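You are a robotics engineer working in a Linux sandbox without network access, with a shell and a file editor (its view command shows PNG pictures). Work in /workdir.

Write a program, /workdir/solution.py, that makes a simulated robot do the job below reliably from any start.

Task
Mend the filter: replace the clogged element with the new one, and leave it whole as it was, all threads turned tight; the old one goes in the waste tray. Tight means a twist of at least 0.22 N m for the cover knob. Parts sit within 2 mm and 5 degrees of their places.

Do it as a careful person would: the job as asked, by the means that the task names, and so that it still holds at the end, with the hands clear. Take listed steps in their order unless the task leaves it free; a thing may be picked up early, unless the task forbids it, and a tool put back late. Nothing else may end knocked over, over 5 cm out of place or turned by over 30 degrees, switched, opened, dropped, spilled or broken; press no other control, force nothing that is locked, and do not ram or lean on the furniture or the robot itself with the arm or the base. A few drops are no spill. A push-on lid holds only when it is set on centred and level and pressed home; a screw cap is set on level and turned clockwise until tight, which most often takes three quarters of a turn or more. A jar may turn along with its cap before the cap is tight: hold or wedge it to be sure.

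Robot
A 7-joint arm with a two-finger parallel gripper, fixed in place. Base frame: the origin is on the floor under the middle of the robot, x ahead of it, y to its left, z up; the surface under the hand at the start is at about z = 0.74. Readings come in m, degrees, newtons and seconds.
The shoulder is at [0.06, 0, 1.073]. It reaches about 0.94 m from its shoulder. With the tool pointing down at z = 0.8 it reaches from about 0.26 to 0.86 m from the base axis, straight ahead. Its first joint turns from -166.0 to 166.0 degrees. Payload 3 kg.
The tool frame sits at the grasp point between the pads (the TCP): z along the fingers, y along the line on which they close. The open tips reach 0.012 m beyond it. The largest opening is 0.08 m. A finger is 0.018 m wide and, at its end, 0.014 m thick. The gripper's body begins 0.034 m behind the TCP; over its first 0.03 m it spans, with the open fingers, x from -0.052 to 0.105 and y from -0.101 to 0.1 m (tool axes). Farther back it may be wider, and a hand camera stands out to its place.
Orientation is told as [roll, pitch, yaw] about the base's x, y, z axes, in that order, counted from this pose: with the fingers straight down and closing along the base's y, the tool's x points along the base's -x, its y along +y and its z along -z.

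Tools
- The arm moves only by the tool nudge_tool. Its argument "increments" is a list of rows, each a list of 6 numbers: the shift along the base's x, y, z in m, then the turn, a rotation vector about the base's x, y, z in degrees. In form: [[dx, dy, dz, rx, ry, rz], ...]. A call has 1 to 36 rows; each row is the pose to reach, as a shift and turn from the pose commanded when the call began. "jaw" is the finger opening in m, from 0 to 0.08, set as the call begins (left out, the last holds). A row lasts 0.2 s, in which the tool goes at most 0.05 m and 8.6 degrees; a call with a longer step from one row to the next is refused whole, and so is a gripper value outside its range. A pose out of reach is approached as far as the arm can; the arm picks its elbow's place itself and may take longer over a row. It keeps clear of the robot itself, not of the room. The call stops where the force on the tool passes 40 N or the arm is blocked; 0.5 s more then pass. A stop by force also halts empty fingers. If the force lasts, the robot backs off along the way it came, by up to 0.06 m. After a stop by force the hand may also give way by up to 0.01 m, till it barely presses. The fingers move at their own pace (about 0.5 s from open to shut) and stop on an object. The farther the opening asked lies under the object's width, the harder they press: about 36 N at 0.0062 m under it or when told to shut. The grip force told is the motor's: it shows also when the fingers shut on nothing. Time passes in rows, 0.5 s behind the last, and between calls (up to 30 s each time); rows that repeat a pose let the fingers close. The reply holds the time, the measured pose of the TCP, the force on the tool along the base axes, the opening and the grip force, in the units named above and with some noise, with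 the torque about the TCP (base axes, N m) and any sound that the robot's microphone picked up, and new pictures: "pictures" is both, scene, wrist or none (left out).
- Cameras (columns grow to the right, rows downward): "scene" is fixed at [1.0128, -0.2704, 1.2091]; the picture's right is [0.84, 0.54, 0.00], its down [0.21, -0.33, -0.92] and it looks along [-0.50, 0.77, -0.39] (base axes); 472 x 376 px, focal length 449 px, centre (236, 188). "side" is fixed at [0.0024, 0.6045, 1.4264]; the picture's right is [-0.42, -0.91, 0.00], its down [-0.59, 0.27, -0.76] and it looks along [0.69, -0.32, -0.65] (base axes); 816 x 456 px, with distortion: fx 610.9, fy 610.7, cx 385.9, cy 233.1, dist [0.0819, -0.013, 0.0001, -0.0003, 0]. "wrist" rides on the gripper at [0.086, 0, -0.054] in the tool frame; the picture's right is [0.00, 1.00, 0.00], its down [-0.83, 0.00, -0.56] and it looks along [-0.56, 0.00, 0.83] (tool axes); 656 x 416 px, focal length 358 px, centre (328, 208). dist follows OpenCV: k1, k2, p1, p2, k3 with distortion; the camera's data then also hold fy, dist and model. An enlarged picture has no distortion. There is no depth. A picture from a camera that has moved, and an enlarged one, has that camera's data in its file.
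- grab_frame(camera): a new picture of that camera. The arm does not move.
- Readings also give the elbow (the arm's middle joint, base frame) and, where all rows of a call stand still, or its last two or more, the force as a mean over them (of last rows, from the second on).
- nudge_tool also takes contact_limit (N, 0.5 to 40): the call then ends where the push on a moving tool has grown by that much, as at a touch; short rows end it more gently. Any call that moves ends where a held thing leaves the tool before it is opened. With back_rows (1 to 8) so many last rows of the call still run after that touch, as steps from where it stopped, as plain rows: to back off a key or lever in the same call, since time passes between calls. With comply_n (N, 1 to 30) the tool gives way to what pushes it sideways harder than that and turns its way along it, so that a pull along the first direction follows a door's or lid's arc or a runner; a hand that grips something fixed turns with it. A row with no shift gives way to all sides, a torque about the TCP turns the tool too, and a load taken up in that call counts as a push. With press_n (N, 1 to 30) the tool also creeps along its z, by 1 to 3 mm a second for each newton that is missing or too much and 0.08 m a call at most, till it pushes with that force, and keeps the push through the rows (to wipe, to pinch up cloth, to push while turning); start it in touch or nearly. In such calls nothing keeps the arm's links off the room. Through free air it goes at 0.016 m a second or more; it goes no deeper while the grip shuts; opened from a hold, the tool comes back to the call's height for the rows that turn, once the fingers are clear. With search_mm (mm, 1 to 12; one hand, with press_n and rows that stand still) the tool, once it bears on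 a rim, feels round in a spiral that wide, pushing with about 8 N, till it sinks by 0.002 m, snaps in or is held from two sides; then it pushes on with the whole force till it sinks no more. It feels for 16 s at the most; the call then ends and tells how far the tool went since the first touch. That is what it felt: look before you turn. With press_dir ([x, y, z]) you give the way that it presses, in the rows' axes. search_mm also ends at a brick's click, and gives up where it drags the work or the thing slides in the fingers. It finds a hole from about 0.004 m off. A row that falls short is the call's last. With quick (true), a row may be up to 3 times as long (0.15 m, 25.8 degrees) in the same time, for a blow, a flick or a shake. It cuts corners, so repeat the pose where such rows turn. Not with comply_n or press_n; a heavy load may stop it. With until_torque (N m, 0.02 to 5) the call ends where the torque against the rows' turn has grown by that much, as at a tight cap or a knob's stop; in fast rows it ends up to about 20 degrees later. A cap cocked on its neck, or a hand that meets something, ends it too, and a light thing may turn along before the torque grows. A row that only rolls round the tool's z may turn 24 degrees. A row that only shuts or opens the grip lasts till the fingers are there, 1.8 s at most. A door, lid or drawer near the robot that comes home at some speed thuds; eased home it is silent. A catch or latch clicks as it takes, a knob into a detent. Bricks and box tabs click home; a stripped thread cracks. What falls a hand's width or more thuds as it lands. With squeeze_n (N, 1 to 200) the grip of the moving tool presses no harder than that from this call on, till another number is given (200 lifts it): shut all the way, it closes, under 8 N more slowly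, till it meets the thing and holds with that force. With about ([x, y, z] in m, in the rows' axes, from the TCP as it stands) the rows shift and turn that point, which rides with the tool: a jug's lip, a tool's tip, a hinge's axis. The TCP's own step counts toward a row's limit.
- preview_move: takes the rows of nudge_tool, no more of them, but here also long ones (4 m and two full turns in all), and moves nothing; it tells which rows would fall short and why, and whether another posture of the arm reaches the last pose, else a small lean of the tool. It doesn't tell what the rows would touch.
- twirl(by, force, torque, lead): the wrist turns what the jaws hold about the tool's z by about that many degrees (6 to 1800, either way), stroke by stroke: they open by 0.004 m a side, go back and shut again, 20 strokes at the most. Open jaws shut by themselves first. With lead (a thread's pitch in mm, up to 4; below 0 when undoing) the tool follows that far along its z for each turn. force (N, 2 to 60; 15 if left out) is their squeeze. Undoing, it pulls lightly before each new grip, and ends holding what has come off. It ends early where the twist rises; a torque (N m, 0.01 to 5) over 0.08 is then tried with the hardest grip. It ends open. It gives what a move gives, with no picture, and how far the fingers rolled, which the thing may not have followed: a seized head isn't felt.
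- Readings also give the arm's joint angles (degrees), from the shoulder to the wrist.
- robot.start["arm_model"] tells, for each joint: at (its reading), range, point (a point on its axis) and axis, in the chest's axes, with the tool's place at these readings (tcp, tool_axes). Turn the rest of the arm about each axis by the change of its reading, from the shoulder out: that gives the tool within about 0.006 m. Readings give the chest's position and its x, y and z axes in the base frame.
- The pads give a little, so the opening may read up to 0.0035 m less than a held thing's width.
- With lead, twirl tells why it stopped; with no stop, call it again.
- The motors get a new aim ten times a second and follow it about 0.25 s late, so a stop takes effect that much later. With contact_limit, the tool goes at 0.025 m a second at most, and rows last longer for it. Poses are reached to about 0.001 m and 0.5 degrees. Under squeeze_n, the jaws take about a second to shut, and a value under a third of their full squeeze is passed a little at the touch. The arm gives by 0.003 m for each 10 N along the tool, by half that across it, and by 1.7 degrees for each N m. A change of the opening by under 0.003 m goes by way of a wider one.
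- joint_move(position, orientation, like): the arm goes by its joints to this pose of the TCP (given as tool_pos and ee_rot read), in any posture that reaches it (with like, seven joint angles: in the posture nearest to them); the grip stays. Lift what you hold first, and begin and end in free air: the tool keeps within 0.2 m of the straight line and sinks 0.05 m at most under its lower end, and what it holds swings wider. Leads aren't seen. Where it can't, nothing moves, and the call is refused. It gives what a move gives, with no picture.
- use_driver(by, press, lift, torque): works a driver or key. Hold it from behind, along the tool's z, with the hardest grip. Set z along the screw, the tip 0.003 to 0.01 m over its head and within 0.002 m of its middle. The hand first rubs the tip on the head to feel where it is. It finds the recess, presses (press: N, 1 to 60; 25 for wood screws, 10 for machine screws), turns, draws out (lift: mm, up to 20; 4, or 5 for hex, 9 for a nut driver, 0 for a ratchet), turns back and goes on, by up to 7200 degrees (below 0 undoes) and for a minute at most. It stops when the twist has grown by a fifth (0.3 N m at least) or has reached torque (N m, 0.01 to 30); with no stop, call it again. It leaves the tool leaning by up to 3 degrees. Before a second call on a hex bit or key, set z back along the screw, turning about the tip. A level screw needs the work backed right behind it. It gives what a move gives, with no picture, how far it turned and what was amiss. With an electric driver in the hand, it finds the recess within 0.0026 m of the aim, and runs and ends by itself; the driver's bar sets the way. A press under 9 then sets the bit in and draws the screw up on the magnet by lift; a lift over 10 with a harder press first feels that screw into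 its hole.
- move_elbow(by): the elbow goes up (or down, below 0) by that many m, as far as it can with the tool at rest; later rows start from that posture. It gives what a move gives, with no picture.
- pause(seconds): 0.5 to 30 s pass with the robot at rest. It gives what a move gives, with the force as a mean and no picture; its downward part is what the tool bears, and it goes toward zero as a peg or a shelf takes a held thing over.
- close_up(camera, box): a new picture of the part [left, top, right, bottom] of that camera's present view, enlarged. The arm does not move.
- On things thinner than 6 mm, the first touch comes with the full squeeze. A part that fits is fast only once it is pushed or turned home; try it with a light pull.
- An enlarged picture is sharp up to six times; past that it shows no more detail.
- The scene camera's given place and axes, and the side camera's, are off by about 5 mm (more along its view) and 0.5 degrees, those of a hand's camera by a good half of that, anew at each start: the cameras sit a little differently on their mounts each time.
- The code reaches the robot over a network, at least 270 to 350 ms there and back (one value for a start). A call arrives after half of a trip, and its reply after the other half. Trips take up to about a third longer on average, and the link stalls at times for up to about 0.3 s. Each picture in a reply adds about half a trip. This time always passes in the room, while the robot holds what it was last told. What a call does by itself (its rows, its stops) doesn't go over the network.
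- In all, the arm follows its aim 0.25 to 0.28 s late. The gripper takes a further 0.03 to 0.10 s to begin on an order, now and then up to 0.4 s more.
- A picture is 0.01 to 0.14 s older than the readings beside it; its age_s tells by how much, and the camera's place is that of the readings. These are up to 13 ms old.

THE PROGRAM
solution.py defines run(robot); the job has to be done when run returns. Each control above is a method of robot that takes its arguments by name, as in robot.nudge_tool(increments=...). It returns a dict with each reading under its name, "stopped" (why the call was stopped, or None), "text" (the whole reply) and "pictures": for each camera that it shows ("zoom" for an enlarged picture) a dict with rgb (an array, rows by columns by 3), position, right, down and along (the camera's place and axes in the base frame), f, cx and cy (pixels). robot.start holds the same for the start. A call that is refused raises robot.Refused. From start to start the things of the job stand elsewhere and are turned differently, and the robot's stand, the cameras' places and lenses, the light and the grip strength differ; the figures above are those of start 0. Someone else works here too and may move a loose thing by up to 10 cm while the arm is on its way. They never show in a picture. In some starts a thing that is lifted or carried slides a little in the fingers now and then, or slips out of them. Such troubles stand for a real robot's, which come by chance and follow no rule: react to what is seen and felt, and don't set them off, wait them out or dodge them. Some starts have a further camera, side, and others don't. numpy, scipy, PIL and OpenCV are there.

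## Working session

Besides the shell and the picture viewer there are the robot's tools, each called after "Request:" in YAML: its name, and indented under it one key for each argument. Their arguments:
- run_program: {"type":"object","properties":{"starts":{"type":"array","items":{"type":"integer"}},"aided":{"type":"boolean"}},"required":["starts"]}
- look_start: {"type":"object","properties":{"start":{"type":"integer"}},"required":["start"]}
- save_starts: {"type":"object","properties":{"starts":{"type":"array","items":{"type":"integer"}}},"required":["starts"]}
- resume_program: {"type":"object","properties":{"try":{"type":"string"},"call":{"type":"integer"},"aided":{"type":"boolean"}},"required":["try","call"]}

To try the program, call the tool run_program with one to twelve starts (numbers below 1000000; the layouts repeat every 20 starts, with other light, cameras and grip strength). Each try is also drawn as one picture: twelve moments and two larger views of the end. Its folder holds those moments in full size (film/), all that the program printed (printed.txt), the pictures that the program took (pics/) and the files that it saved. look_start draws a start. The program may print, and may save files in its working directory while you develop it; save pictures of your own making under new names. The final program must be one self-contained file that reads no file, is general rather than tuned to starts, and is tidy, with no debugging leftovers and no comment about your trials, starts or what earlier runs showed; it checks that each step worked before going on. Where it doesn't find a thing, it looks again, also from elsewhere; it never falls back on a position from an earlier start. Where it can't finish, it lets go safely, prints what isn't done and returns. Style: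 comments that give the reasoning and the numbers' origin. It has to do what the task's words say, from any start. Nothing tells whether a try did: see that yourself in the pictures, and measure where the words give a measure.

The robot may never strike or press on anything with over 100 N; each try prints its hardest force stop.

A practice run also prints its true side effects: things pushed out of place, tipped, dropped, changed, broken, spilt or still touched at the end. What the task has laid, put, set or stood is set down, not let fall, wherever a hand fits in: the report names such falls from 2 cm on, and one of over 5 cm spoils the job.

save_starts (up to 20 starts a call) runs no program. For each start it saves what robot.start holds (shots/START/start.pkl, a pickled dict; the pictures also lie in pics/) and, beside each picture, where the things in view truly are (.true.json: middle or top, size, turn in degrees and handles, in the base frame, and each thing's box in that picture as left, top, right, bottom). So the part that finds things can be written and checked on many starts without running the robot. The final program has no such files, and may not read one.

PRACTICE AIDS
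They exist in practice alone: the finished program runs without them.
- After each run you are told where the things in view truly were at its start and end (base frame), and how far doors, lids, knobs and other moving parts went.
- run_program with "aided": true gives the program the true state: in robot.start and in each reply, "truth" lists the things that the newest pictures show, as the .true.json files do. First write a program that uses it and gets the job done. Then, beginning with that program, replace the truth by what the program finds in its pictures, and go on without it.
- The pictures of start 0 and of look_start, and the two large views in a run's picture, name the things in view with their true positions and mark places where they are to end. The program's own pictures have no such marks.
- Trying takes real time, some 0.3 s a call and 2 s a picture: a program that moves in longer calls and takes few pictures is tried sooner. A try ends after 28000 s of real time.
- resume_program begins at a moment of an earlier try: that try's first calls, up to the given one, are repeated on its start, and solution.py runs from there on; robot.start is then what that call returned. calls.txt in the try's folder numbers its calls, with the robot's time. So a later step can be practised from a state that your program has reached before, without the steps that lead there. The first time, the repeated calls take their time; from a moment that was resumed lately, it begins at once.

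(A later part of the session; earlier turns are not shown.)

Request:
run_program:
  starts: [100,101,102,103,104,105,106,107,108,109,110,111]

```text
start 100: the program ran to its end; ended at 945 s after 334 calls; force stops 0; side effects: none; picture: runs/028_start100/film.png
truly, at the start (base frame, m): new element middle [0.515, 0.57, 0.763], turned -135.0 degrees; filter cover middle [0.559, 0.417, 0.794], turned -45.0 degrees; cover knob middle [0.559, 0.417, 0.833], turned -45.0 degrees; waste tray inside top [0.696, 0.264, 0.744], turned -63.0 degrees
truly, at the end (base frame, m): new element middle [0.559, 0.417, 0.777], turned -135.0 degrees; filter cover middle [0.559, 0.417, 0.794], turned -45.0 degrees; cover knob middle [0.559, 0.417, 0.833], turned 99.0 degrees; clogged element middle [0.697, 0.266, 0.767], turned -69.0 degrees; waste tray inside top [0.696, 0.264, 0.744], turned -63.0 degrees; waste tray middle [0.696, 0.264, 0.755], turned -63.0 degrees; filter leaflet middle [0.854, 0.537, 0.873], turned -43.0 degrees
Done: find the filter, the new element and the tray.
Done: undo the knob.
Done: take the cover off.
Done: put the clogged element in the tray.
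Done: fit the new element.
Done: fit the cover.
Done: screw the knob on.
The knob holds 0.23 N m.
Done: turn the knob tight.
Done: see that the clogged element is still in the tray.

start 101: the program ran to its end; ended at 847 s after 304 calls; force stops 1, the hardest at 40 N; side effects: none; picture: runs/028_start101/film.png
truly, at the start (base frame, m): new element middle [0.473, 0.144, 0.763], turned -168.0 degrees; filter cover middle [0.59, -0.05, 0.794], turned -90.0 degrees; cover knob middle [0.59, -0.05, 0.833], turned -90.0 degrees; waste tray inside top [0.578, -0.281, 0.744], turned -87.0 degrees
truly, at the end (base frame, m): new element middle [0.59, -0.05, 0.777], turned -168.0 degrees; filter cover middle [0.59, -0.05, 0.794], turned -90.0 degrees; cover knob middle [0.59, -0.05, 0.833], turned -92.0 degrees; clogged element middle [0.58, -0.282, 0.767], turned -116.0 degrees; waste tray inside top [0.578, -0.281, 0.744], turned -87.0 degrees; waste tray middle [0.578, -0.281, 0.755], turned -87.0 degrees
Done: find the filter, the new element and the tray.
Done: undo the knob.
Done: take the cover off.
Done: put the clogged element in the tray.
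Done: fit the new element.
Done: fit the cover.
Done: screw the knob on.
The knob holds 0.25 N m.
Done: turn the knob tight.
Done: see that the clogged element is still in the tray.

start 102: the program ran to its end; ended at 832 s after 310 calls; force stops 0; side effects: none; picture: runs/028_start102/film.png
truly, at the start (base frame, m): new element middle [0.166, 0.555, 0.763], turned 87.0 degrees; filter cover middle [0.488, 0.417, 0.794], turned -45.0 degrees; cover knob middle [0.488, 0.417, 0.833], turned -45.0 degrees; waste tray inside top [0.661, 0.2, 0.744], turned -61.0 degrees; waste tray middle [0.661, 0.2, 0.755], turned -61.0 degrees
truly, at the end (base frame, m): new element middle [0.487, 0.417, 0.777], turned 87.0 degrees; filter cover middle [0.488, 0.417, 0.794], turned -45.0 degrees; cover knob middle [0.488, 0.417, 0.833], turned -47.0 degrees; clogged element middle [0.661, 0.201, 0.767], turned -73.0 degrees; waste tray inside top [0.661, 0.2, 0.744], turned -61.0 degrees; waste tray middle [0.661, 0.2, 0.755], turned -61.0 degrees
Done: find the filter, the new element and the tray.
Done: undo the knob.
Done: take the cover off.
Done: put the clogged element in the tray.
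Done: fit the new element.
Done: fit the cover.
Done: screw the knob on.
The knob holds 0.31 N m.
Done: turn the knob tight.
Done: see that the clogged element is still in the tray.

start 103: the program ran to its end; ended at 893 s after 312 calls; force stops 0; side effects: none; picture: runs/028_start103/film.png
truly, at the start (base frame, m): new element middle [0.574, 0.167, 0.763], turned 96.0 degrees; filter cover middle [0.59, -0.05, 0.794], turned -90.0 degrees; cover knob middle [0.59, -0.05, 0.833], turned -90.0 degrees; waste tray inside top [0.66, -0.381, 0.744], turned -59.0 degrees
truly, at the end (base frame, m): new element middle [0.59, -0.05, 0.777], turned 97.0 degrees; filter cover middle [0.59, -0.05, 0.794], turned -90.0 degrees; cover knob middle [0.59, -0.05, 0.833], turned -93.0 degrees; clogged element middle [0.663, -0.382, 0.767], turned -120.0 degrees; waste tray inside top [0.66, -0.381, 0.744], turned -59.0 degrees; waste tray middle [0.66, -0.381, 0.755], turned -59.0 degrees
Done: find the filter, the new element and the tray.
Done: undo the knob.
Done: take the cover off.
Done: put the clogged element in the tray.
Done: fit the new element.
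Done: fit the cover.
Done: screw the knob on.
The knob holds 0.27 N m.
Done: turn the knob tight.
Done: see that the clogged element is still in the tray.

start 104: the program ran to its end; ended at 929 s after 338 calls; force stops 1, the hardest at 40 N; side effects: none; picture: runs/028_start104/film.png
truly, at the start (base frame, m): new element middle [0.686, 0.411, 0.763], turned -90.0 degrees; filter cover middle [0.594, 0.311, 0.794], turned -45.0 degrees; cover knob middle [0.594, 0.311, 0.833], turned -45.0 degrees; waste tray inside top [0.866, 0.067, 0.744], turned -52.0 degrees
truly, at the end (base frame, m): new element middle [0.594, 0.311, 0.777], turned -90.0 degrees; filter cover middle [0.594, 0.312, 0.794], turned -45.0 degrees; cover knob middle [0.594, 0.311, 0.833], turned -41.0 degrees; clogged element middle [0.843, 0.064, 0.767], turned -86.0 degrees; waste tray inside top [0.866, 0.067, 0.744], turned -52.0 degrees; waste tray middle [0.866, 0.067, 0.755], turned -52.0 degrees; filter leaflet middle [0.889, 0.464, 0.873], turned -35.0 degrees
Done: find the filter, the new element and the tray.
The knob slipped out of the fingers; looking for it.
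Done: undo the knob.
Done: take the cover off.
Done: put the clogged element in the tray.
Done: fit the new element.
Done: fit the cover.
Done: screw the knob on.
The knob holds 0.23 N m.
Done: turn the knob tight.
Done: see that the clogged element is still in the tray.

start 105: the program ran to its end; ended at 921 s after 334 calls; force stops 1, the hardest at 40 N; side effects: none; picture: runs/028_start105/film.png
truly, at the start (base frame, m): new element middle [0.484, 0.207, 0.763], turned 63.0 degrees; filter cover middle [0.59, -0.15, 0.794], turned -90.0 degrees; cover knob middle [0.59, -0.15, 0.833], turned -90.0 degrees; waste tray inside top [0.521, -0.424, 0.744], turned -90.0 degrees; waste tray middle [0.521, -0.424, 0.755], turned -90.0 degrees
truly, at the end (base frame, m): new element middle [0.59, -0.15, 0.777], turned 63.0 degrees; filter cover middle [0.59, -0.15, 0.794], turned -90.0 degrees; cover knob middle [0.59, -0.15, 0.833], turned 78.0 degrees; clogged element middle [0.523, -0.425, 0.767], turned -129.0 degrees; waste tray inside top [0.521, -0.424, 0.744], turned -90.0 degrees; waste tray middle [0.521, -0.424, 0.755], turned -90.0 degrees
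Done: find the filter, the new element and the tray.
Done: undo the knob.
Done: take the cover off.
Done: put the clogged element in the tray.
Done: fit the new element.
Done: fit the cover.
Done: screw the knob on.
The knob holds 0.26 N m.
Done: turn the knob tight.
Done: see that the clogged element is still in the tray.

start 106: the program ran to its end; ended at 989 s after 371 calls; force stops 1, the hardest at 40 N; side effects: none; picture: runs/028_start106/film.png
truly, at the start (base frame, m): new element middle [0.706, 0.005, 0.763], turned 54.0 degrees; filter cover middle [0.59, -0.15, 0.794], turned -90.0 degrees; cover knob middle [0.59, -0.15, 0.833], turned -90.0 degrees; waste tray inside top [0.544, -0.356, 0.744], turned -64.0 degrees; waste tray middle [0.544, -0.356, 0.755], turned -64.0 degrees
truly, at the end (base frame, m): new element middle [0.59, -0.15, 0.777], turned 53.0 degrees; filter cover middle [0.59, -0.15, 0.794], turned -90.0 degrees; cover knob middle [0.59, -0.15, 0.833], turned 111.0 degrees; clogged element middle [0.545, -0.357, 0.767], turned -123.0 degrees; waste tray inside top [0.544, -0.356, 0.744], turned -64.0 degrees; waste tray middle [0.544, -0.356, 0.755], turned -64.0 degrees; filter leaflet middle [0.86, -0.205, 0.873], turned -88.0 degrees
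Done: find the filter, the new element and the tray.
Done: undo the knob.
Done: take the cover off.
Done: put the clogged element in the tray.
Done: fit the new element.
Done: fit the cover.
Done: screw the knob on.
The knob holds 0.26 N m.
Done: turn the knob tight.
Done: see that the clogged element is still in the tray.

start 107: the program ran to its end; ended at 875 s after 311 calls; force stops 4, the hardest at 40 N; side effects: none; picture: runs/028_start107/film.png
truly, at the start (base frame, m): new element middle [0.598, 0.083, 0.763], turned 167.0 degrees; filter cover middle [0.59, -0.1, 0.794], turned -90.0 degrees; cover knob middle [0.59, -0.1, 0.833], turned -90.0 degrees; waste tray inside top [0.591, -0.319, 0.744], turned -121.0 degrees
truly, at the end (base frame, m): new element middle [0.59, -0.1, 0.777], turned 167.0 degrees; filter cover middle [0.59, -0.1, 0.794], turned -93.0 degrees; cover knob middle [0.59, -0.1, 0.833], turned -89.0 degrees; clogged element middle [0.594, -0.319, 0.767], turned -119.0 degrees; waste tray inside top [0.591, -0.319, 0.744], turned -121.0 degrees; waste tray middle [0.591, -0.319, 0.755], turned -121.0 degrees; filter leaflet middle [0.936, -0.135, 0.873], turned -91.0 degrees
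Done: find the filter, the new element and the tray.
Done: undo the knob.
Done: take the cover off.
Done: put the clogged element in the tray.
Done: fit the new element.
Done: fit the cover.
Done: screw the knob on.
The knob holds 0.28 N m.
Done: turn the knob tight.
Done: see that the clogged element is still in the tray.

start 108: the program ran to its end; ended at 888 s after 319 calls; force stops 0; side effects: none; picture: runs/028_start108/film.png
truly, at the start (base frame, m): new element middle [0.718, 0.351, 0.763], turned 90.0 degrees; filter cover middle [0.59, 0.0, 0.794], turned -90.0 degrees; cover knob middle [0.59, 0.0, 0.833], turned -90.0 degrees; waste tray inside top [0.547, -0.326, 0.744], turned -104.0 degrees; waste tray middle [0.547, -0.326, 0.755], turned -104.0 degrees
truly, at the end (base frame, m): new element middle [0.59, 0.0, 0.777], turned 89.0 degrees; filter cover middle [0.59, 0.0, 0.794], turned -90.0 degrees; cover knob middle [0.59, 0.0, 0.833], turned -92.0 degrees; clogged element middle [0.549, -0.325, 0.767], turned -121.0 degrees; waste tray inside top [0.547, -0.326, 0.744], turned -104.0 degrees; waste tray middle [0.547, -0.326, 0.755], turned -104.0 degrees
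Done: find the filter, the new element and the tray.
Done: undo the knob.
Done: take the cover off.
Done: put the clogged element in the tray.
Done: fit the new element.
Done: fit the cover.
Done: screw the knob on.
The knob holds 0.28 N m.
Done: turn the knob tight.
Done: see that the clogged element is still in the tray.

start 109: the program ran to its end; ended at 900 s after 353 calls; force stops 0; side effects: none; picture: runs/028_start109/film.png
truly, at the start (base frame, m): new element middle [0.589, -0.021, 0.763], turned 63.0 degrees; filter cover middle [0.59, -0.2, 0.794], turned -90.0 degrees; cover knob middle [0.59, -0.2, 0.833], turned -90.0 degrees; waste tray inside top [0.62, -0.444, 0.744], turned -102.0 degrees; filter leaflet middle [0.869, -0.132, 0.873], turned -108.0 degrees
truly, at the end (base frame, m): new element middle [0.59, -0.2, 0.777], turned 64.0 degrees; filter cover middle [0.59, -0.2, 0.794], turned -90.0 degrees; cover knob middle [0.59, -0.2, 0.833], turned -133.0 degrees; clogged element middle [0.621, -0.446, 0.767], turned -126.0 degrees; waste tray inside top [0.62, -0.444, 0.744], turned -102.0 degrees; waste tray middle [0.62, -0.444, 0.755], turned -102.0 degrees; filter leaflet middle [0.869, -0.132, 0.873], turned -108.0 degrees
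Done: find the filter, the new element and the tray.
Done: undo the knob.
Done: take the cover off.
Done: put the clogged element in the tray.
Done: fit the new element.
Done: fit the cover.
Done: screw the knob on.
The knob holds 0.23 N m.
Done: turn the knob tight.
Done: see that the clogged element is still in the tray.

start 110: the program ran to its end; ended at 886 s after 312 calls; force stops 1, the hardest at 40 N; side effects: none; picture: runs/028_start110/film.png
truly, at the start (base frame, m): new element middle [0.39, 0.612, 0.763], turned 103.0 degrees; filter cover middle [0.488, 0.488, 0.794], turned -45.0 degrees; cover knob middle [0.488, 0.488, 0.833], turned -45.0 degrees; waste tray inside top [0.655, 0.227, 0.744], turned -47.0 degrees
truly, at the end (base frame, m): new element middle [0.488, 0.488, 0.777], turned 103.0 degrees; filter cover middle [0.488, 0.488, 0.794], turned -45.0 degrees; cover knob middle [0.488, 0.488, 0.833], turned -51.0 degrees; clogged element middle [0.657, 0.228, 0.767], turned -71.0 degrees; waste tray inside top [0.655, 0.227, 0.744], turned -47.0 degrees; waste tray middle [0.655, 0.227, 0.755], turned -47.0 degrees
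Done: find the filter, the new element and the tray.
Done: undo the knob.
Done: take the cover off.
Done: put the clogged element in the tray.
Done: fit the new element.
Done: fit the cover.
Done: screw the knob on.
The knob holds 0.32 N m.
Done: turn the knob tight.
Done: see that the clogged element is still in the tray.

start 111: the program ran to its end; ended at 861 s after 320 calls; force stops 1, the hardest at 40 N; side effects: none; picture: runs/028_start111/film.png
truly, at the start (base frame, m): new element middle [0.329, 0.589, 0.763], turned 75.0 degrees; filter cover middle [0.488, 0.417, 0.794], turned -45.0 degrees; cover knob middle [0.488, 0.417, 0.833], turned -45.0 degrees; waste tray inside top [0.818, 0.319, 0.744], turned -50.0 degrees; filter leaflet middle [0.604, 0.67, 0.873], turned -52.0 degrees
truly, at the end (base frame, m): new element middle [0.487, 0.417, 0.777], turned 76.0 degrees; filter cover middle [0.488, 0.417, 0.794], turned -46.0 degrees; cover knob middle [0.488, 0.417, 0.833], turned -47.0 degrees; clogged element middle [0.795, 0.311, 0.767], turned -75.0 degrees; waste tray inside top [0.818, 0.319, 0.744], turned -50.0 degrees; waste tray middle [0.818, 0.319, 0.755], turned -50.0 degrees; filter leaflet middle [0.604, 0.67, 0.873], turned -52.0 degrees
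Done: find the filter, the new element and the tray.
Done: undo the knob.
Done: take the cover off.
Done: put the clogged element in the tray.
Done: fit the new element.
Done: fit the cover.
Done: screw the knob on.
The knob holds 0.29 N m.
Done: turn the knob tight.
Done: see that the clogged element is still in the tray.
```

```bash
cd /workdir; for s in 101 104 105 106 107 110 111; do echo == $s; grep -n -i "force on\|passed\|40 N" runs/028_start$s/log.txt | cut -c1-230; done; echo; sed -n '/> run_down/,$p' runs/028_start107/log.txt | cut -c1-260
```

```text
== 101
67:   #47 nudge 11 {'contact_limit': 4} 254.9 [420.0, -50.0, 762.6] [-0.3, 0.1, -135.0] F [-0.3, -0.7, 0.4] w 0.0355 stopped in row 10: the force on the tool changed by as much   
101:   #74 nudge 10 {'contact_limit': 4} 307.1 [420.0, -171.1, 774.4] [-0.2, 0.0, 0.1] F [-0.4, 0.0, 0.9] w 0.059 stopped in row 9: the force on the tool changed by as much a  
138:   #103 nudge 10 {'contact_limit': 4} 355.7 [580.5, -281.7, 793.4] [-0.3, -0.2, -25.7] F [0.3, 0.1, -0.4] w 0.0393 stopped in row 9: the force on the tool changed by as much a  
172:  near 40 new element [590.0, -51.6, 879.4] tilt 0.1@166 q 0.84 moved [0.5, -0.9, 0.2] 
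214:   #160 nudge 18 {'contact_limit': 4} 453.4 [590.8, -50.6, 820.3] [-0.2, -0.2, 0.4] F [-0.5, 0.4, -0.9] w 0.0594 stopped in row 11: the force on the tool changed by as much   
216:   #162 nudge 5 {'contact_limit': 4} 456.8 [590.4, -50.4, 803.6] [-0.2, -0.1, 0.4] F [-0.3, 1.3, -0.9] w 0.0594 stopped in row 5: the force on the tool changed by as much a  
253:   #189 nudge 7 {'contact_limit': 4} 499.6 [590.5, -50.0, 847.8] [-0.2, -0.1, 0.4] F [0.4, 0.3, 0.3] w 0.0351 stopped in row 7: the force on the tool changed by as much a  
316:   #240 nudge 1  751.4 [589.0, -49.9, 840.4] [0.2, 0.2, 45.1] F [-0.1, 0.7, 0.3] w 0.0569   
323:   #247 nudge 8  766.0 [590.7, -49.5, 840.9] [-0.1, -0.2, 33.3] F [1.2, -0.7, 0.0] w 0.0354 stopped in row 3: the force on the tool passed its limit at   
== 104
59:   #40 nudge 3 {'jaw': np.float64(0.056400000000000006)} 248.1 [439.3, 267.1, 794.4] [0.2, 0.1, -89.8] F [0.1, -0.8, 0.3] w 0.0564   
100:   #69 nudge 11 {'contact_limit': 4} 302.6 [495.0, 212.7, 762.5] [0.2, 0.1, 44.9] F [-1.8, -0.4, -0.6] w 0.0345 stopped in row 9: the force on the tool changed by as much a  
134:   #96 nudge 10 {'contact_limit': 4} 347.3 [600.7, 149.9, 774.1] [0.2, 0.1, 44.9] F [0.2, 0.2, 0.4] w 0.0592 stopped in row 9: the force on the tool changed by as much a  
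171:   #125 nudge 10 {'contact_limit': 4} 402.7 [843.2, 63.9, 791.8] [0.1, 0.1, 4.3] F [-0.2, 1.1, 1.1] w 0.0393 stopped in row 10: the force on the tool changed by as much   
193:   #140 nudge 16 {'contact_limit': 4} 430.9 [687.8, 411.1, 812.2] [0.2, 0.0, 44.9] F [0.8, -0.2, 0.6] w 0.0602   
252:   #187 nudge 18 {'contact_limit': 4} 507.0 [594.8, 311.1, 832.2] [0.1, 0.1, 45.3] F [0.1, 1.0, -0.6] w 0.0594 stopped in row 5: the force on the tool changed by as much a  
254:   #189 nudge 13 {'contact_limit': 4} 510.8 [594.2, 311.0, 816.9] [0.1, 0.1, 45.3] F [-0.1, -0.5, -0.9] w 0.0594 stopped in row 7: the force on the tool changed by as much a  
294:   #219 nudge 7 {'contact_limit': 4} 563.0 [594.2, 312.0, 854.6] [0.2, 0.3, 45.4] F [-0.6, 0.0, 0.1] w 0.0345 stopped in row 4: the force on the tool changed by as much a  
321:   #240 nudge 9  756.3 [595.3, 310.8, 945.4] [0.0, 0.1, 45.1] F [0.4, -0.1, -0.4] w 0.0798   
343:   #256 nudge 8  783.5 [593.1, 310.3, 839.8] [-0.1, -0.2, 48.5] F [-1.0, -1.1, -0.3] w 0.0352 stopped in row 5: the force on the tool passed its limit at   
== 105
78:   #56 nudge 10 {'contact_limit': 4} 298.0 [450.5, -149.4, 762.6] [0.2, 0.0, 45.0] F [-0.8, 0.1, -0.4] w 0.0347 stopped in row 8: the force on the tool changed by as much a  
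111:   #82 nudge 11 {'contact_limit': 4} 342.3 [481.7, -29.7, 773.2] [0.1, -0.1, 0.0] F [-1.1, -0.3, 1.1] w 0.0594 stopped in row 11: the force on the tool changed by as much   
148:   #111 nudge 11 {'contact_limit': 4} 394.8 [523.3, -424.6, 792.0] [0.0, -0.2, -39.1] F [0.2, 0.7, 0.9] w 0.0389 stopped in row 11: the force on the tool changed by as much   
182:  near 40 new element [589.3, -150.1, 878.6] tilt 0.3@-157 q 0.86 moved [0.2, 0.3, -0.1] 
187:   #140 nudge 1 {'contact_limit': 4} 445.6 [590.6, -150.0, 825.4] [0.0, -0.2, -0.1] F [0.3, -0.3, -0.2] w 0.039   
227:   #171 nudge 18 {'contact_limit': 4} 498.1 [590.2, -150.0, 804.0] [0.1, -0.1, -0.1] F [-0.3, 1.5, 0.3] w 0.0593 stopped in row 18: the force on the tool changed by as much   
266:   #200 nudge 7 {'contact_limit': 4} 541.1 [588.9, -150.0, 847.7] [0.1, 0.0, -0.1] F [0.8, -0.2, 0.3] w 0.0355 stopped in row 7: the force on the tool changed by as much a  
318:   #240 nudge 3 {'jaw': np.float64(0.056400000000000006)} 774.3 [589.9, -149.6, 840.6] [0.1, -0.1, -51.3] F [-0.3, 0.2, 0.5] w 0.0568   
332:   #254 nudge 8  806.3 [588.7, -150.3, 840.8] [-0.1, -0.1, 16.0] F [-0.3, 1.9, 0.3] w 0.0357 stopped in row 4: the force on the tool passed its limit at   
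== 106
72:   #50 nudge 11 {'contact_limit': 4} 292.2 [448.8, -72.0, 764.4] [0.2, -0.2, -134.9] F [-0.7, -0.7, 0.6] w 0.0348 stopped in row 10: the force on the tool changed by as much   
106:   #77 nudge 11 {'contact_limit': 4} 344.0 [450.6, -190.9, 774.1] [0.1, -0.2, 0.1] F [0.0, 0.2, -0.4] w 0.0591 stopped in row 10: the force on the tool changed by as much   
156:   #112 nudge 11 {'contact_limit': 4} 407.3 [545.3, -356.5, 791.7] [0.1, -0.1, -33.1] F [0.1, -0.5, -0.4] w 0.039 stopped in row 9: the force on the tool changed by as much a  
235:   #172 nudge 18 {'contact_limit': 4} 511.8 [591.2, -150.0, 803.6] [-0.1, -0.1, 0.2] F [0.1, -0.5, -0.2] w 0.0594 stopped in row 18: the force on the tool changed by as much   
275:   #202 nudge 7 {'contact_limit': 4} 558.9 [589.1, -150.0, 848.1] [-0.1, -0.1, 0.2] F [-0.4, 0.2, 1.0] w 0.0354 stopped in row 7: the force on the tool changed by as much a  
325:   #240 nudge 1  783.0 [589.8, -149.5, 838.3] [0.1, -0.3, 44.8] F [0.6, -1.1, -0.9] w 0.0568   
332:   #247 nudge 8  798.9 [589.8, -150.0, 838.8] [0.0, -0.2, -10.9] F [-0.2, -1.2, 0.9] w 0.0352 stopped in row 7: the force on the tool passed its limit at   
== 107
63:   #43 nudge 10 {'contact_limit': 4} 275.2 [448.6, -21.3, 765.0] [-0.3, -0.1, -134.7] F [0.1, -1.0, 0.1] w 0.0357 stopped in row 10: the force on the tool changed by as much   
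98:   #71 nudge 11 {'contact_limit': 4} 327.5 [450.0, -140.9, 773.4] [-0.1, 0.0, 0.4] F [-1.3, 0.1, 1.3] w 0.0594 stopped in row 11: the force on the tool changed by as much   
135:   #100 nudge 11 {'contact_limit': 4} 377.3 [593.5, -319.1, 792.4] [0.2, 0.1, -28.2] F [-1.0, -0.2, 0.6] w 0.0388 stopped in row 10: the force on the tool changed by as much   
171:  near 40 new element [589.2, -100.1, 877.2] tilt 0.6@70 q 0.85 moved [-0.4, -0.2, -0.4] 
216:   #162 nudge 18 {'contact_limit': 4} 480.1 [589.8, -100.3, 818.4] [-0.1, 0.0, 0.1] F [0.0, 0.2, -1.3] w 0.0593 stopped in row 12: the force on the tool changed by as much   
218:   #164 nudge 4 {'contact_limit': 4} 483.3 [589.7, -100.3, 805.0] [-0.1, 0.0, 0.1] F [0.0, -0.5, 1.4] w 0.0593 stopped in row 4: the force on the tool changed by as much a  
257:   #193 nudge 7 {'contact_limit': 4} 529.2 [589.9, -100.0, 848.6] [0.0, 0.0, 0.2] F [0.3, 0.5, -0.1] w 0.0344 stopped in row 7: the force on the tool changed by as much a  
310:   #234 nudge 8  756.4 [590.5, -99.5, 839.9] [-0.2, 0.0, 36.0] F [-1.9, -0.6, 2.1] w 0.0357 stopped in row 3: the force on the tool passed its limit at   
315:   #239 nudge 8  764.4 [589.9, -100.2, 840.4] [-0.1, -0.1, 37.5] F [-2.5, -0.1, 4.0] w 0.0355 stopped in row 3: the force on the tool passed its limit at   
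316:   #240 nudge 3 {'jaw': np.float64(0.056400000000000006)} 766.1 [589.9, -100.1, 840.3] [-0.1, -0.1, 37.5] F [0.4, 0.4, -0.2] w 0.0563   
320:   #244 nudge 8  772.0 [590.9, -99.3, 841.1] [-0.1, 0.1, 39.9] F [-2.0, 0.4, 1.4] w 0.0354 stopped in row 2: the force on the tool passed its limit at   
325:   #249 nudge 8  780.5 [590.4, -99.7, 841.2] [0.1, 0.0, 23.5] F [2.5, -3.0, 0.7] w 0.0349 stopped in row 4: the force on the tool passed its limit at   
== 110
61:   #40 nudge 1  245.9 [486.8, 487.3, 875.0] [-0.2, -0.1, -94.4] F [0.5, -0.1, 0.0] w 0.0356   
66:   #45 nudge 10 {'contact_limit': 4} 255.0 [333.0, 446.0, 760.8] [0.0, -0.2, -89.8] F [-0.6, -0.3, 1.5] w 0.0356 stopped in row 10: the force on the tool changed by as much   
100:   #72 nudge 10 {'contact_limit': 4} 306.8 [418.1, 361.2, 773.5] [0.1, -0.1, 45.5] F [-0.6, 0.4, 0.7] w 0.0594 stopped in row 9: the force on the tool changed by as much a  
134:   #98 nudge 11 {'contact_limit': 4} 355.1 [657.4, 227.8, 792.6] [-0.2, -0.2, 19.2] F [0.1, 0.2, 0.6] w 0.0393 stopped in row 11: the force on the tool changed by as much   
159:  near 40 new element [391.2, 611.6, 763.6] tilt 0.4@111 q 0.85 moved [0.4, -0.5, 0.2] 
192:   #140 nudge 3 {'contact_limit': 4} 429.0 [419.6, 361.3, 773.2] [-0.1, -0.1, 45.3] F [-0.1, -0.9, -0.5] w 0.0801   
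210:   #155 nudge 18 {'contact_limit': 4} 453.8 [488.7, 488.2, 804.5] [-0.1, -0.1, 45.3] F [0.6, 0.3, 0.0] w 0.059 stopped in row 18: the force on the tool changed by as much   
247:   #182 nudge 7 {'contact_limit': 4} 497.2 [487.5, 487.5, 848.4] [-0.1, -0.1, 45.4] F [-0.2, 0.2, 0.9] w 0.0346 stopped in row 7: the force on the tool changed by as much a  
309:   #232 nudge 8  760.7 [488.2, 487.9, 839.6] [0.2, 0.0, -1.0] F [-2.1, -1.2, 1.8] w 0.0347 stopped in row 8: the force on the tool passed its limit at   
317:   #240 nudge 1  778.5 [487.7, 488.0, 838.3] [0.1, -0.1, 90.1] F [-0.2, 0.2, -0.1] w 0.0566   
== 111
61:   #40 nudge 1  241.6 [488.9, 416.3, 879.8] [-0.2, 0.2, -93.5] F [-1.0, 1.0, 0.0] w 0.0357   
66:   #45 nudge 10 {'contact_limit': 4} 250.1 [331.8, 374.4, 762.4] [-0.1, 0.0, -89.6] F [-0.9, -0.1, 1.1] w 0.0357 stopped in row 9: the force on the tool changed by as much a  
100:   #72 nudge 10 {'contact_limit': 4} 299.5 [417.9, 287.8, 773.5] [0.2, -0.1, 45.4] F [0.5, 0.3, 0.8] w 0.0592 stopped in row 10: the force on the tool changed by as much   
137:   #101 nudge 11 {'contact_limit': 4} 351.7 [794.5, 310.4, 793.5] [0.2, -0.2, 21.6] F [-0.8, -0.2, -0.6] w 0.0387 stopped in row 10: the force on the tool changed by as much   
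162:  near 40 new element [328.5, 588.5, 763.3] tilt 0.2@51 q 0.83 moved [0.0, -0.1, -0.2] 
192:   #140 nudge 6  415.6 [418.7, 287.1, 889.8] [0.1, -0.2, 45.3] F [-0.4, 0.7, 0.0] w 0.08   
212:   #157 nudge 18 {'contact_limit': 4} 445.3 [488.3, 417.1, 808.5] [0.0, -0.1, 45.3] F [-1.2, 0.1, -1.5] w 0.0591 stopped in row 17: the force on the tool changed by as much   
251:   #186 nudge 7 {'contact_limit': 4} 489.1 [486.2, 415.4, 847.6] [0.1, -0.2, 45.3] F [0.4, -0.2, 1.4] w 0.0344 stopped in row 7: the force on the tool changed by as much a  
307:   #230 nudge 8  722.6 [487.1, 417.1, 839.8] [-0.1, -0.2, 0.4] F [-2.0, 0.3, 2.1] w 0.0342 stopped in row 8: the force on the tool passed its limit at   
317:   #240 nudge 8  744.8 [486.3, 417.3, 839.8] [0.1, -0.2, -4.7] F [-2.2, 2.4, 2.2] w 0.0349   

> run_down #170 wall 577
> fit knob #170 wall 577
   #171 nudge 8  494.9 [451.9, -20.3, 889.8] [-0.2, -0.1, 0.2] F [-0.1, 0.2, -0.3] w 0.0802   
   #172 move_ 0 {'by': 0.3} 496.0 [452.2, -20.6, 890.0] [-0.1, 0.0, 0.1] F [0.6, -0.6, -0.8] w 0.0802  ['out of reach, approached as far as the arm can: row 1'] [-132, 9, 126, 157, -16, 29, 8]
  near 52 knob [448.7, -20.7, 754.6] tilt 1.0@-3 q 0.85 moved [0.1, 0.1, -0.4] 
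> take knob [448.7, -20.7, 754.6] tilt 1.0@-3 #173 wall 582
> grasp knob [448.7, -20.7, 754.6] tilt 1.0@-3 #173 wall 582
> plan_grip knob [448.7, -20.7, 754.6] tilt 1.0@-3 #173 wall 582
< plan_grip (np.float64(0.1706380397081375), 0, np.float64(0.056400000000000006))
   #175 nudge 3 {'jaw': np.float64(0.056400000000000006)} 499.9 [452.2, -20.6, 890.0] [-0.1, 0.0, 0.1] F [0.0, -0.5, 0.8] w 0.0561   
   #176 nudge 7  502.2 [448.7, -20.9, 889.7] [0.0, 0.0, 0.1] F [0.0, 0.7, -0.6] w 0.0561   
   #177 nudge 20 {'contact_limit': 4} 507.0 [449.0, -21.6, 792.2] [0.0, 0.0, 0.1] F [-0.3, 0.4, 0.3] w 0.0561   
   #178 nudge 4 {'contact_limit': 4} 508.7 [448.9, -20.8, 773.3] [0.0, 0.0, 0.1] F [-0.9, 0.1, 0.3] w 0.0561   
   #179 nudge 3 {'contact_limit': 4} 510.1 [448.9, -20.2, 762.7] [-0.1, 0.0, 0.1] F [-0.3, -0.1, 0.9] w 0.0561   
  near 53 knob [449.1, -20.8, 755.4] tilt 0.3@51 q 0.76 moved [0.4, -0.1, 0.8] 
   #181 nudge 5 {'jaw': 0, 'squeeze_n': 30} 513.5 [449.0, -20.1, 762.9] [0.0, 0.0, 0.1] F [1.0, 0.1, -0.1] w 0.0346   
  near 54 knob [448.0, -19.8, 756.0] tilt 1.0@18 q 0.77 moved [-1.0, 1.0, 0.5] 
< grasp True
   #183 nudge 2 {'contact_limit': 12} 515.8 [449.0, -21.0, 779.0] [-0.1, 0.0, 0.2] F [0.1, 0.3, -1.0] w 0.0346   
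  near 55 knob [448.7, -21.2, 771.8] tilt 1.1@86 q 0.81 moved [0.7, -0.4, -0.3] 
< take True
> lower_onto_stud knob #184 wall 604
   #185 nudge 1  517.6 [448.7, -19.7, 785.7] [0.0, 0.0, 0.1] F [0.7, 0.3, -0.5] w 0.0344   
   #186 nudge 10  520.5 [590.4, -98.6, 876.8] [0.0, 0.1, 0.1] F [0.5, -0.3, -0.1] w 0.0344   
  near 56 knob [590.4, -98.0, 869.6] tilt 0.6@61 q 0.85 moved [0.3, 0.7, -0.0] 
   #188 nudge 2 {'contact_limit': 4} 522.6 [590.1, -99.7, 871.1] [0.0, 0.0, 0.1] F [0.3, 0.2, -0.3] w 0.0344   
   #189 nudge 2 {'contact_limit': 4} 523.8 [589.8, -101.0, 867.0] [-0.1, 0.0, 0.1] F [0.0, 0.2, -0.7] w 0.0344   
  near 57 knob [589.5, -100.5, 859.8] tilt 1.0@83 q 0.85 moved [-0.3, -0.1, 0.0] 
   #191 nudge 2 {'contact_limit': 4} 525.9 [590.9, -100.9, 862.8] [-0.1, 0.0, 0.1] F [0.6, 1.1, -0.7] w 0.0344   
   #192 nudge 1 {'contact_limit': 4} 526.9 [590.9, -99.9, 860.9] [-0.1, 0.0, 0.1] F [0.6, -0.3, 0.3] w 0.0344   
   #193 nudge 7 {'contact_limit': 4} 529.2 [589.9, -100.0, 848.6] [0.0, 0.0, 0.2] F [0.3, 0.5, -0.1] w 0.0344 stopped in row 7: the force on the tool changed by as much a  
  near 58 knob [589.6, -99.8, 841.3] tilt 0.7@68 q 0.84 moved [0.0, -0.3, -0.1] 
< lower_onto_stud True
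   #195 nudge 3 {'jaw': np.float64(0.056400000000000006)} 531.7 [589.5, -100.9, 848.5] [0.0, 0.0, 0.2] F [0.1, 0.7, 0.1] w 0.0565   
   #196 nudge 3  533.2 [588.7, -99.4, 889.9] [0.0, 0.0, 0.2] F [-0.1, 0.1, 0.3] w 0.0565   
   #197 nudge 5  535.0 [590.5, -99.7, 945.2] [0.0, 0.0, 0.2] F [0.2, 0.2, 0.0] w 0.0565   
   #198 move_ 0 {'by': 0.3} 536.5 [590.5, -100.1, 945.5] [0.0, 0.0, 0.1] F [-0.8, -0.9, -0.1] w 0.0565  ['out of reach, approached as far as the arm can: row 1'] [-139, -14, 128, 128, 15, 45, -22]
  near 59 knob [589.8, -99.6, 840.0] tilt 1.2@11 q 0.79 moved [0.2, 0.2, -1.3] 
< fit True
> grasp knob [589.8, -99.6, 840.0] tilt 1.2@11 #199 wall 642
> plan_grip knob [589.8, -99.6, 840.0] tilt 1.2@11 #199 wall 642
< plan_grip (0.1706380397081375, 0, np.float64(0.056400000000000006))
   #200 nudge 5  539.2 [590.9, -100.3, 891.2] [0.0, 0.0, 0.2] F [1.0, -0.4, 0.6] w 0.0565   
   #201 nudge 3 {'contact_limit': 4} 540.7 [591.2, -99.3, 876.5] [0.1, 0.0, 0.1] F [0.5, -0.6, 0.5] w 0.0565   
   #202 nudge 4 {'contact_limit': 4} 542.3 [590.1, -99.3, 858.6] [0.0, 0.0, 0.2] F [0.7, 0.0, 0.5] w 0.0565   
   #203 nudge 3 {'contact_limit': 4} 543.8 [589.6, -99.3, 847.5] [0.1, 0.0, 0.1] F [-0.5, -0.4, 0.0] w 0.0565   
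  near 60 knob [589.5, -99.8, 840.9] tilt 0.4@39 q 0.80 moved [-0.4, -0.2, 0.9] 
   #205 nudge 5 {'jaw': 0, 'squeeze_n': 30} 547.2 [589.8, -100.1, 847.5] [0.0, 0.0, 0.1] F [0.6, -2.5, -0.7] w 0.0347   
  near 61 knob [589.6, -99.5, 841.0] tilt 0.4@42 q 0.79 moved [0.1, 0.3, 0.1] 
< grasp True
   #207 nudge 3 {'press_n': 4} 549.4 [589.8, -100.1, 847.5] [0.0, 0.0, 0.1] F [-1.3, -1.7, 5.0] w 0.0347   
   #208 twirl 0 {'by': 1800, 'force': 20, 'lead': 1.25, 'torque': 0.35} 613.8 [589.9, -99.9, 843.7] [0.2, 0.7, -150.4] F [0.4, 1.2, -0.2] w 0.0536  ['fingers rolled: 1050.0'] [-119, -61, 106, 124, 73, 62, 96]
   #209 twirl 0 {'by': 1800, 'force': 20, 'lead': 1.25, 'torque': 0.35} 677.4 [590.5, -99.6, 840.8] [0.1, -0.3, -150.5] F [0.7, -0.3, 0.1] w 0.0536  ['fingers rolled: 900.0'] [-119, -62, 106, 123, 73, 63, 96]
   #210 twirl 0 {'by': 1800, 'force': 20, 'lead': 1.25, 'torque': 0.35} 712.9 [590.2, -100.2, 839.7] [0.0, 0.2, 33.0] F [0.4, -1.0, 0.5] w 0.0527 the twist at the wrist rose to the torque asked for ['fingers rolled: 209.0'] [-129, -42, 119, 125, 55, 46, -80]
   #211 nudge 3 {'jaw': 0.08} 714.5 [590.2, -100.2, 839.7] [0.0, 0.2, 33.0] F [0.5, 0.0, 0.0] w 0.0798   
   #212 nudge 4  716.2 [590.8, -100.6, 888.9] [0.0, 0.2, 33.1] F [0.2, -0.2, -0.2] w 0.0798   
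   #213 nudge 9  718.8 [590.7, -98.6, 946.8] [0.0, -0.1, 0.0] F [0.3, -0.3, -0.1] w 0.0798   
   #214 move_ 0 {'by': 0.3} 720.9 [591.4, -99.2, 947.3] [-0.1, -0.1, 0.0] F [-0.3, -0.1, 0.2] w 0.0798  ['out of reach, approached as far as the arm can: row 1'] [-149, -11, 138, 128, 10, 44, -18]
  near 62 knob [590.1, -99.6, 832.7] tilt 3.3@-177 q 0.81 moved [0.5, -0.1, -8.3] 
< run_down True
> tighten #215 wall 902
> grasp knob [590.1, -99.6, 832.7] tilt 3.3@-177 #215 wall 902
> plan_grip knob [590.1, -99.6, 832.7] tilt 3.3@-177 #215 wall 902
< plan_grip (0.1706380397081375, 0, np.float64(0.056400000000000006))
   #216 nudge 3 {'jaw': np.float64(0.056400000000000006)} 724.1 [591.4, -99.1, 947.2] [0.0, -0.1, 0.0] F [0.3, -0.7, 1.0] w 0.0568   
   #217 nudge 6  726.2 [588.6, -98.8, 888.7] [0.0, -0.1, 0.0] F [0.2, 0.4, -0.1] w 0.0568   
   #218 nudge 4 {'contact_limit': 4} 727.8 [589.8, -98.9, 869.0] [0.0, -0.1, 0.0] F [0.3, -0.1, -0.1] w 0.0568   
   #219 nudge 4 {'contact_limit': 4} 729.5 [589.8, -100.1, 851.0] [0.0, -0.1, 0.0] F [0.3, -1.0, 0.3] w 0.0568   
   #220 nudge 3 {'contact_limit': 4} 730.9 [589.1, -99.6, 838.6] [0.0, -0.1, 0.0] F [0.0, -0.2, 0.0] w 0.0568   
  near 63 knob [590.0, -99.4, 833.5] tilt 0.2@-6 q 0.70 moved [-0.2, 0.2, 0.8] 
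   #222 nudge 1 {'contact_limit': 4} 732.8 [589.7, -100.6, 840.6] [0.0, -0.1, 0.0] F [0.6, 0.7, -0.4] w 0.0568   
   #223 nudge 5 {'jaw': 0, 'squeeze_n': 30} 735.4 [589.9, -99.9, 840.5] [0.0, -0.1, 0.2] F [-1.2, 0.9, 0.5] w 0.0352   
  near 64 knob [590.1, -99.4, 833.2] tilt 0.3@-42 q 0.86 moved [0.1, 0.0, -0.2] 
< grasp True
   #225 nudge 3 {'jaw': np.float64(0.056400000000000006)} 737.9 [589.9, -99.9, 840.4] [0.0, -0.1, -0.2] F [-0.5, -0.6, 0.5] w 0.0559   
   #226 nudge 7  740.1 [590.2, -99.4, 840.1] [0.0, 0.0, 45.1] F [-0.2, 0.2, 0.3] w 0.0559   
   #227 nudge 1  741.1 [590.1, -100.6, 841.0] [0.0, -0.1, 44.8] F [0.3, -1.2, -0.1] w 0.0559   
   #228 nudge 5 {'jaw': 0, 'squeeze_n': 36} 743.6 [589.8, -100.3, 840.8] [0.2, 0.0, 44.8] F [-6.8, 2.1, 1.9] w 0.0355   
   #229 nudge 8  746.0 [590.6, -100.9, 841.4] [0.0, -0.1, -50.0] F [1.8, 0.1, 0.0] w 0.0355   
   #230 nudge 3 {'jaw': np.float64(0.056400000000000006)} 747.7 [590.6, -100.9, 841.4] [0.0, -0.1, -50.9] F [-0.5, -0.1, 0.3] w 0.0564   
   #231 nudge 15  751.5 [589.7, -100.0, 840.2] [0.1, -0.1, 45.1] F [-1.3, 0.1, -0.4] w 0.0564   
   #232 nudge 1  752.6 [589.8, -99.5, 839.9] [0.0, 0.1, 45.1] F [0.5, -0.1, 0.9] w 0.0564   
   #233 nudge 5 {'jaw': 0, 'squeeze_n': 36} 755.0 [590.1, -99.9, 839.9] [-0.1, 0.1, 45.4] F [1.6, -0.3, 0.2] w 0.0349   
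   #234 nudge 8  756.4 [590.5, -99.5, 839.9] [-0.2, 0.0, 36.0] F [-1.9, -0.6, 2.1] w 0.0357 stopped in row 3: the force on the tool passed its limit at   
   #235 nudge 3 {'jaw': np.float64(0.056400000000000006)} 758.4 [590.5, -99.5, 839.8] [-0.3, 0.0, 36.1] F [-0.3, 0.3, -0.5] w 0.0565   
   #236 nudge 2  759.7 [589.9, -100.5, 840.5] [0.1, 0.4, 45.2] F [-1.0, 0.4, 0.4] w 0.0565   
   #237 nudge 1  760.7 [589.3, -99.3, 840.4] [0.1, 0.4, 45.1] F [-0.3, -0.8, -0.5] w 0.0565   
   #238 nudge 5 {'jaw': 0, 'squeeze_n': 36} 763.1 [590.0, -100.1, 840.4] [-0.1, 0.4, 45.4] F [6.7, -2.0, 0.0] w 0.0351   
   #239 nudge 8  764.4 [589.9, -100.2, 840.4] [-0.1, -0.1, 37.5] F [-2.5, -0.1, 4.0] w 0.0355 stopped in row 3: the force on the tool passed its limit at   
   #240 nudge 3 {'jaw': np.float64(0.056400000000000006)} 766.1 [589.9, -100.1, 840.3] [-0.1, -0.1, 37.5] F [0.4, 0.4, -0.2] w 0.0563   
   #241 nudge 2  767.3 [589.8, -100.6, 840.2] [-0.1, 0.0, 45.2] F [0.9, 0.3, 0.4] w 0.0563   
   #242 nudge 1  768.3 [589.1, -99.2, 841.2] [-0.2, -0.1, 45.1] F [-0.1, 0.4, -0.3] w 0.0563   
   #243 nudge 5 {'jaw': 0, 'squeeze_n': 36} 770.8 [589.7, -100.1, 841.1] [-0.3, 0.0, 45.5] F [4.3, -1.8, 0.3] w 0.0347   
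   #244 nudge 8  772.0 [590.9, -99.3, 841.1] [-0.1, 0.1, 39.9] F [-2.0, 0.4, 1.4] w 0.0354 stopped in row 2: the force on the tool passed its limit at   
   #245 nudge 3 {'jaw': np.float64(0.056400000000000006)} 774.5 [590.9, -99.3, 841.0] [-0.1, 0.1, 40.0] F [-0.8, -0.3, 0.5] w 0.0565   
   #246 nudge 1  775.6 [589.1, -99.8, 841.0] [-0.1, 0.1, 45.0] F [0.2, -0.5, -0.3] w 0.0565   
   #247 nudge 1  776.6 [589.9, -99.9, 841.1] [-0.1, 0.1, 44.9] F [0.2, 0.2, -0.6] w 0.0565   
   #248 nudge 5 {'jaw': 0, 'squeeze_n': 36} 779.1 [589.8, -100.0, 841.0] [-0.1, 0.1, 45.2] F [2.1, -1.5, 0.1] w 0.0349   
   #249 nudge 8  780.5 [590.4, -99.7, 841.2] [0.1, 0.0, 23.5] F [2.5, -3.0, 0.7] w 0.0349 stopped in row 4: the force on the tool passed its limit at   
   #250 nudge 3 {'jaw': np.float64(0.056400000000000006)} 782.6 [590.8, -99.8, 841.0] [0.1, 0.0, 23.3] F [-0.4, -0.1, 0.5] w 0.057   
   #251 nudge 4  784.3 [590.7, -100.1, 840.9] [0.1, 0.1, 45.6] F [-0.4, -0.4, -0.6] w 0.057   
   #252 nudge 1  785.4 [589.5, -100.1, 840.9] [0.1, 0.1, 45.4] F [0.4, -0.6, 0.0] w 0.057   
   #253 nudge 5 {'jaw': 0, 'squeeze_n': 36} 787.8 [589.7, -100.3, 840.8] [0.0, 0.1, 45.6] F [1.9, -0.8, 0.8] w 0.0349   
   #254 nudge 8  790.2 [589.9, -99.9, 841.1] [0.0, -0.1, -49.4] F [-1.0, 0.2, 2.5] w 0.035   
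   #255 nudge 3 {'jaw': np.float64(0.056400000000000006)} 792.3 [589.9, -99.9, 841.1] [-0.1, -0.1, -49.7] F [-0.3, -0.2, 0.4] w 0.0561   
   #256 nudge 15  796.1 [589.2, -100.2, 840.6] [-0.1, 0.3, 44.4] F [0.4, 0.4, 0.0] w 0.0561   
   #257 nudge 1  797.2 [590.5, -100.0, 840.4] [0.2, -0.2, 44.7] F [-0.8, 0.5, -1.1] w 0.0561   
   #258 nudge 5 {'jaw': 0, 'squeeze_n': 36} 799.6 [589.8, -100.3, 840.5] [0.1, -0.2, 45.0] F [1.4, -0.5, 0.8] w 0.0347   
> held_twist #258 wall 996
   #259 nudge 1  800.7 [589.9, -100.2, 840.5] [0.1, -0.2, 44.3] F [2.5, -2.5, -0.5] w 0.0347   
0.70 0.32 0.09 0.42 0.40 0.49 0.51 0.05 0.10 0.23 0.40 0.32 0.12 0.43 0.04 0.11 0.17 0.11 0.53 0.45 0.30 0.06 0.38 0.42 0.47 0.10 0.02 0.12 0.21 0.14 0.08 0.51 0.17 0.33 0.49 0.20 0.06 0.51 0.43 0.05 < held_twist 0.276
   #300 nudge 3 {'jaw': 0.08} 856.3 [589.8, -100.4, 840.3] [0.1, -0.2, 42.6] F [-0.7, 0.0, -0.1] w 0.0798   
   #301 nudge 4  858.0 [588.3, -100.2, 887.2] [-0.2, 0.1, 43.2] F [-0.3, 0.4, 0.1] w 0.0798   
   #302 nudge 11  861.0 [592.4, -99.2, 937.3] [-0.2, 0.2, 0.3] F [0.6, 0.3, 0.4] w 0.0798   
   #303 move_ 0 {'by': 0.3} 862.5 [592.4, -99.4, 937.3] [-0.2, 0.2, 0.4] F [-0.1, -0.8, 0.4] w 0.0798  ['out of reach, approached as far as the arm can: row 1'] [-137, -16, 126, 127, 18, 45, -24]
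  near 65 knob [590.3, -99.8, 832.2] tilt 0.9@75 q 0.85 moved [0.2, -0.4, -1.0] 
< tighten True
> check_waste #304 wall 1102
> find_tray #304 wall 1102
   #305 nudge 11  866.4 [528.1, -316.6, 969.5] [0.0, 0.2, 0.5] F [0.5, -0.4, 0.2] w 0.0798   
   #306 move_ 0 {'by': 0.3} 867.6 [528.1, -316.7, 969.5] [-0.2, 0.2, 0.4] F [-0.7, 0.7, 0.1] w 0.0798  ['out of reach, approached as far as the arm can: row 1'] [-156, -20, 119, 121, 22, 51, -50]
< find_tray (array([ 0.59337389, -0.31784368,  0.73970355]), 59.56599044799805)
   #308 nudge 6  870.3 [596.8, -317.8, 889.8] [-0.1, 0.0, 0.3] F [0.1, -0.3, 0.6] w 0.0798   
   #309 move_ 0 {'by': 0.3} 871.6 [597.2, -317.8, 889.6] [-0.2, 0.0, 0.3] F [-0.8, -0.2, -0.4] w 0.0798  ['out of reach, approached as far as the arm can: row 1'] [-163, -40, 127, 108, 41, 52, -56]
  near 66 clogged element [594.1, -318.9, 766.0] tilt 0.1@-141 q 0.78 moved [-0.1, -0.3, 0.3] 
< check_waste True
   #311 nudge 7  874.6 [596.8, -317.9, 989.7] [-0.2, -0.1, 0.4] F [0.0, 0.5, 0.8] w 0.0798   
```

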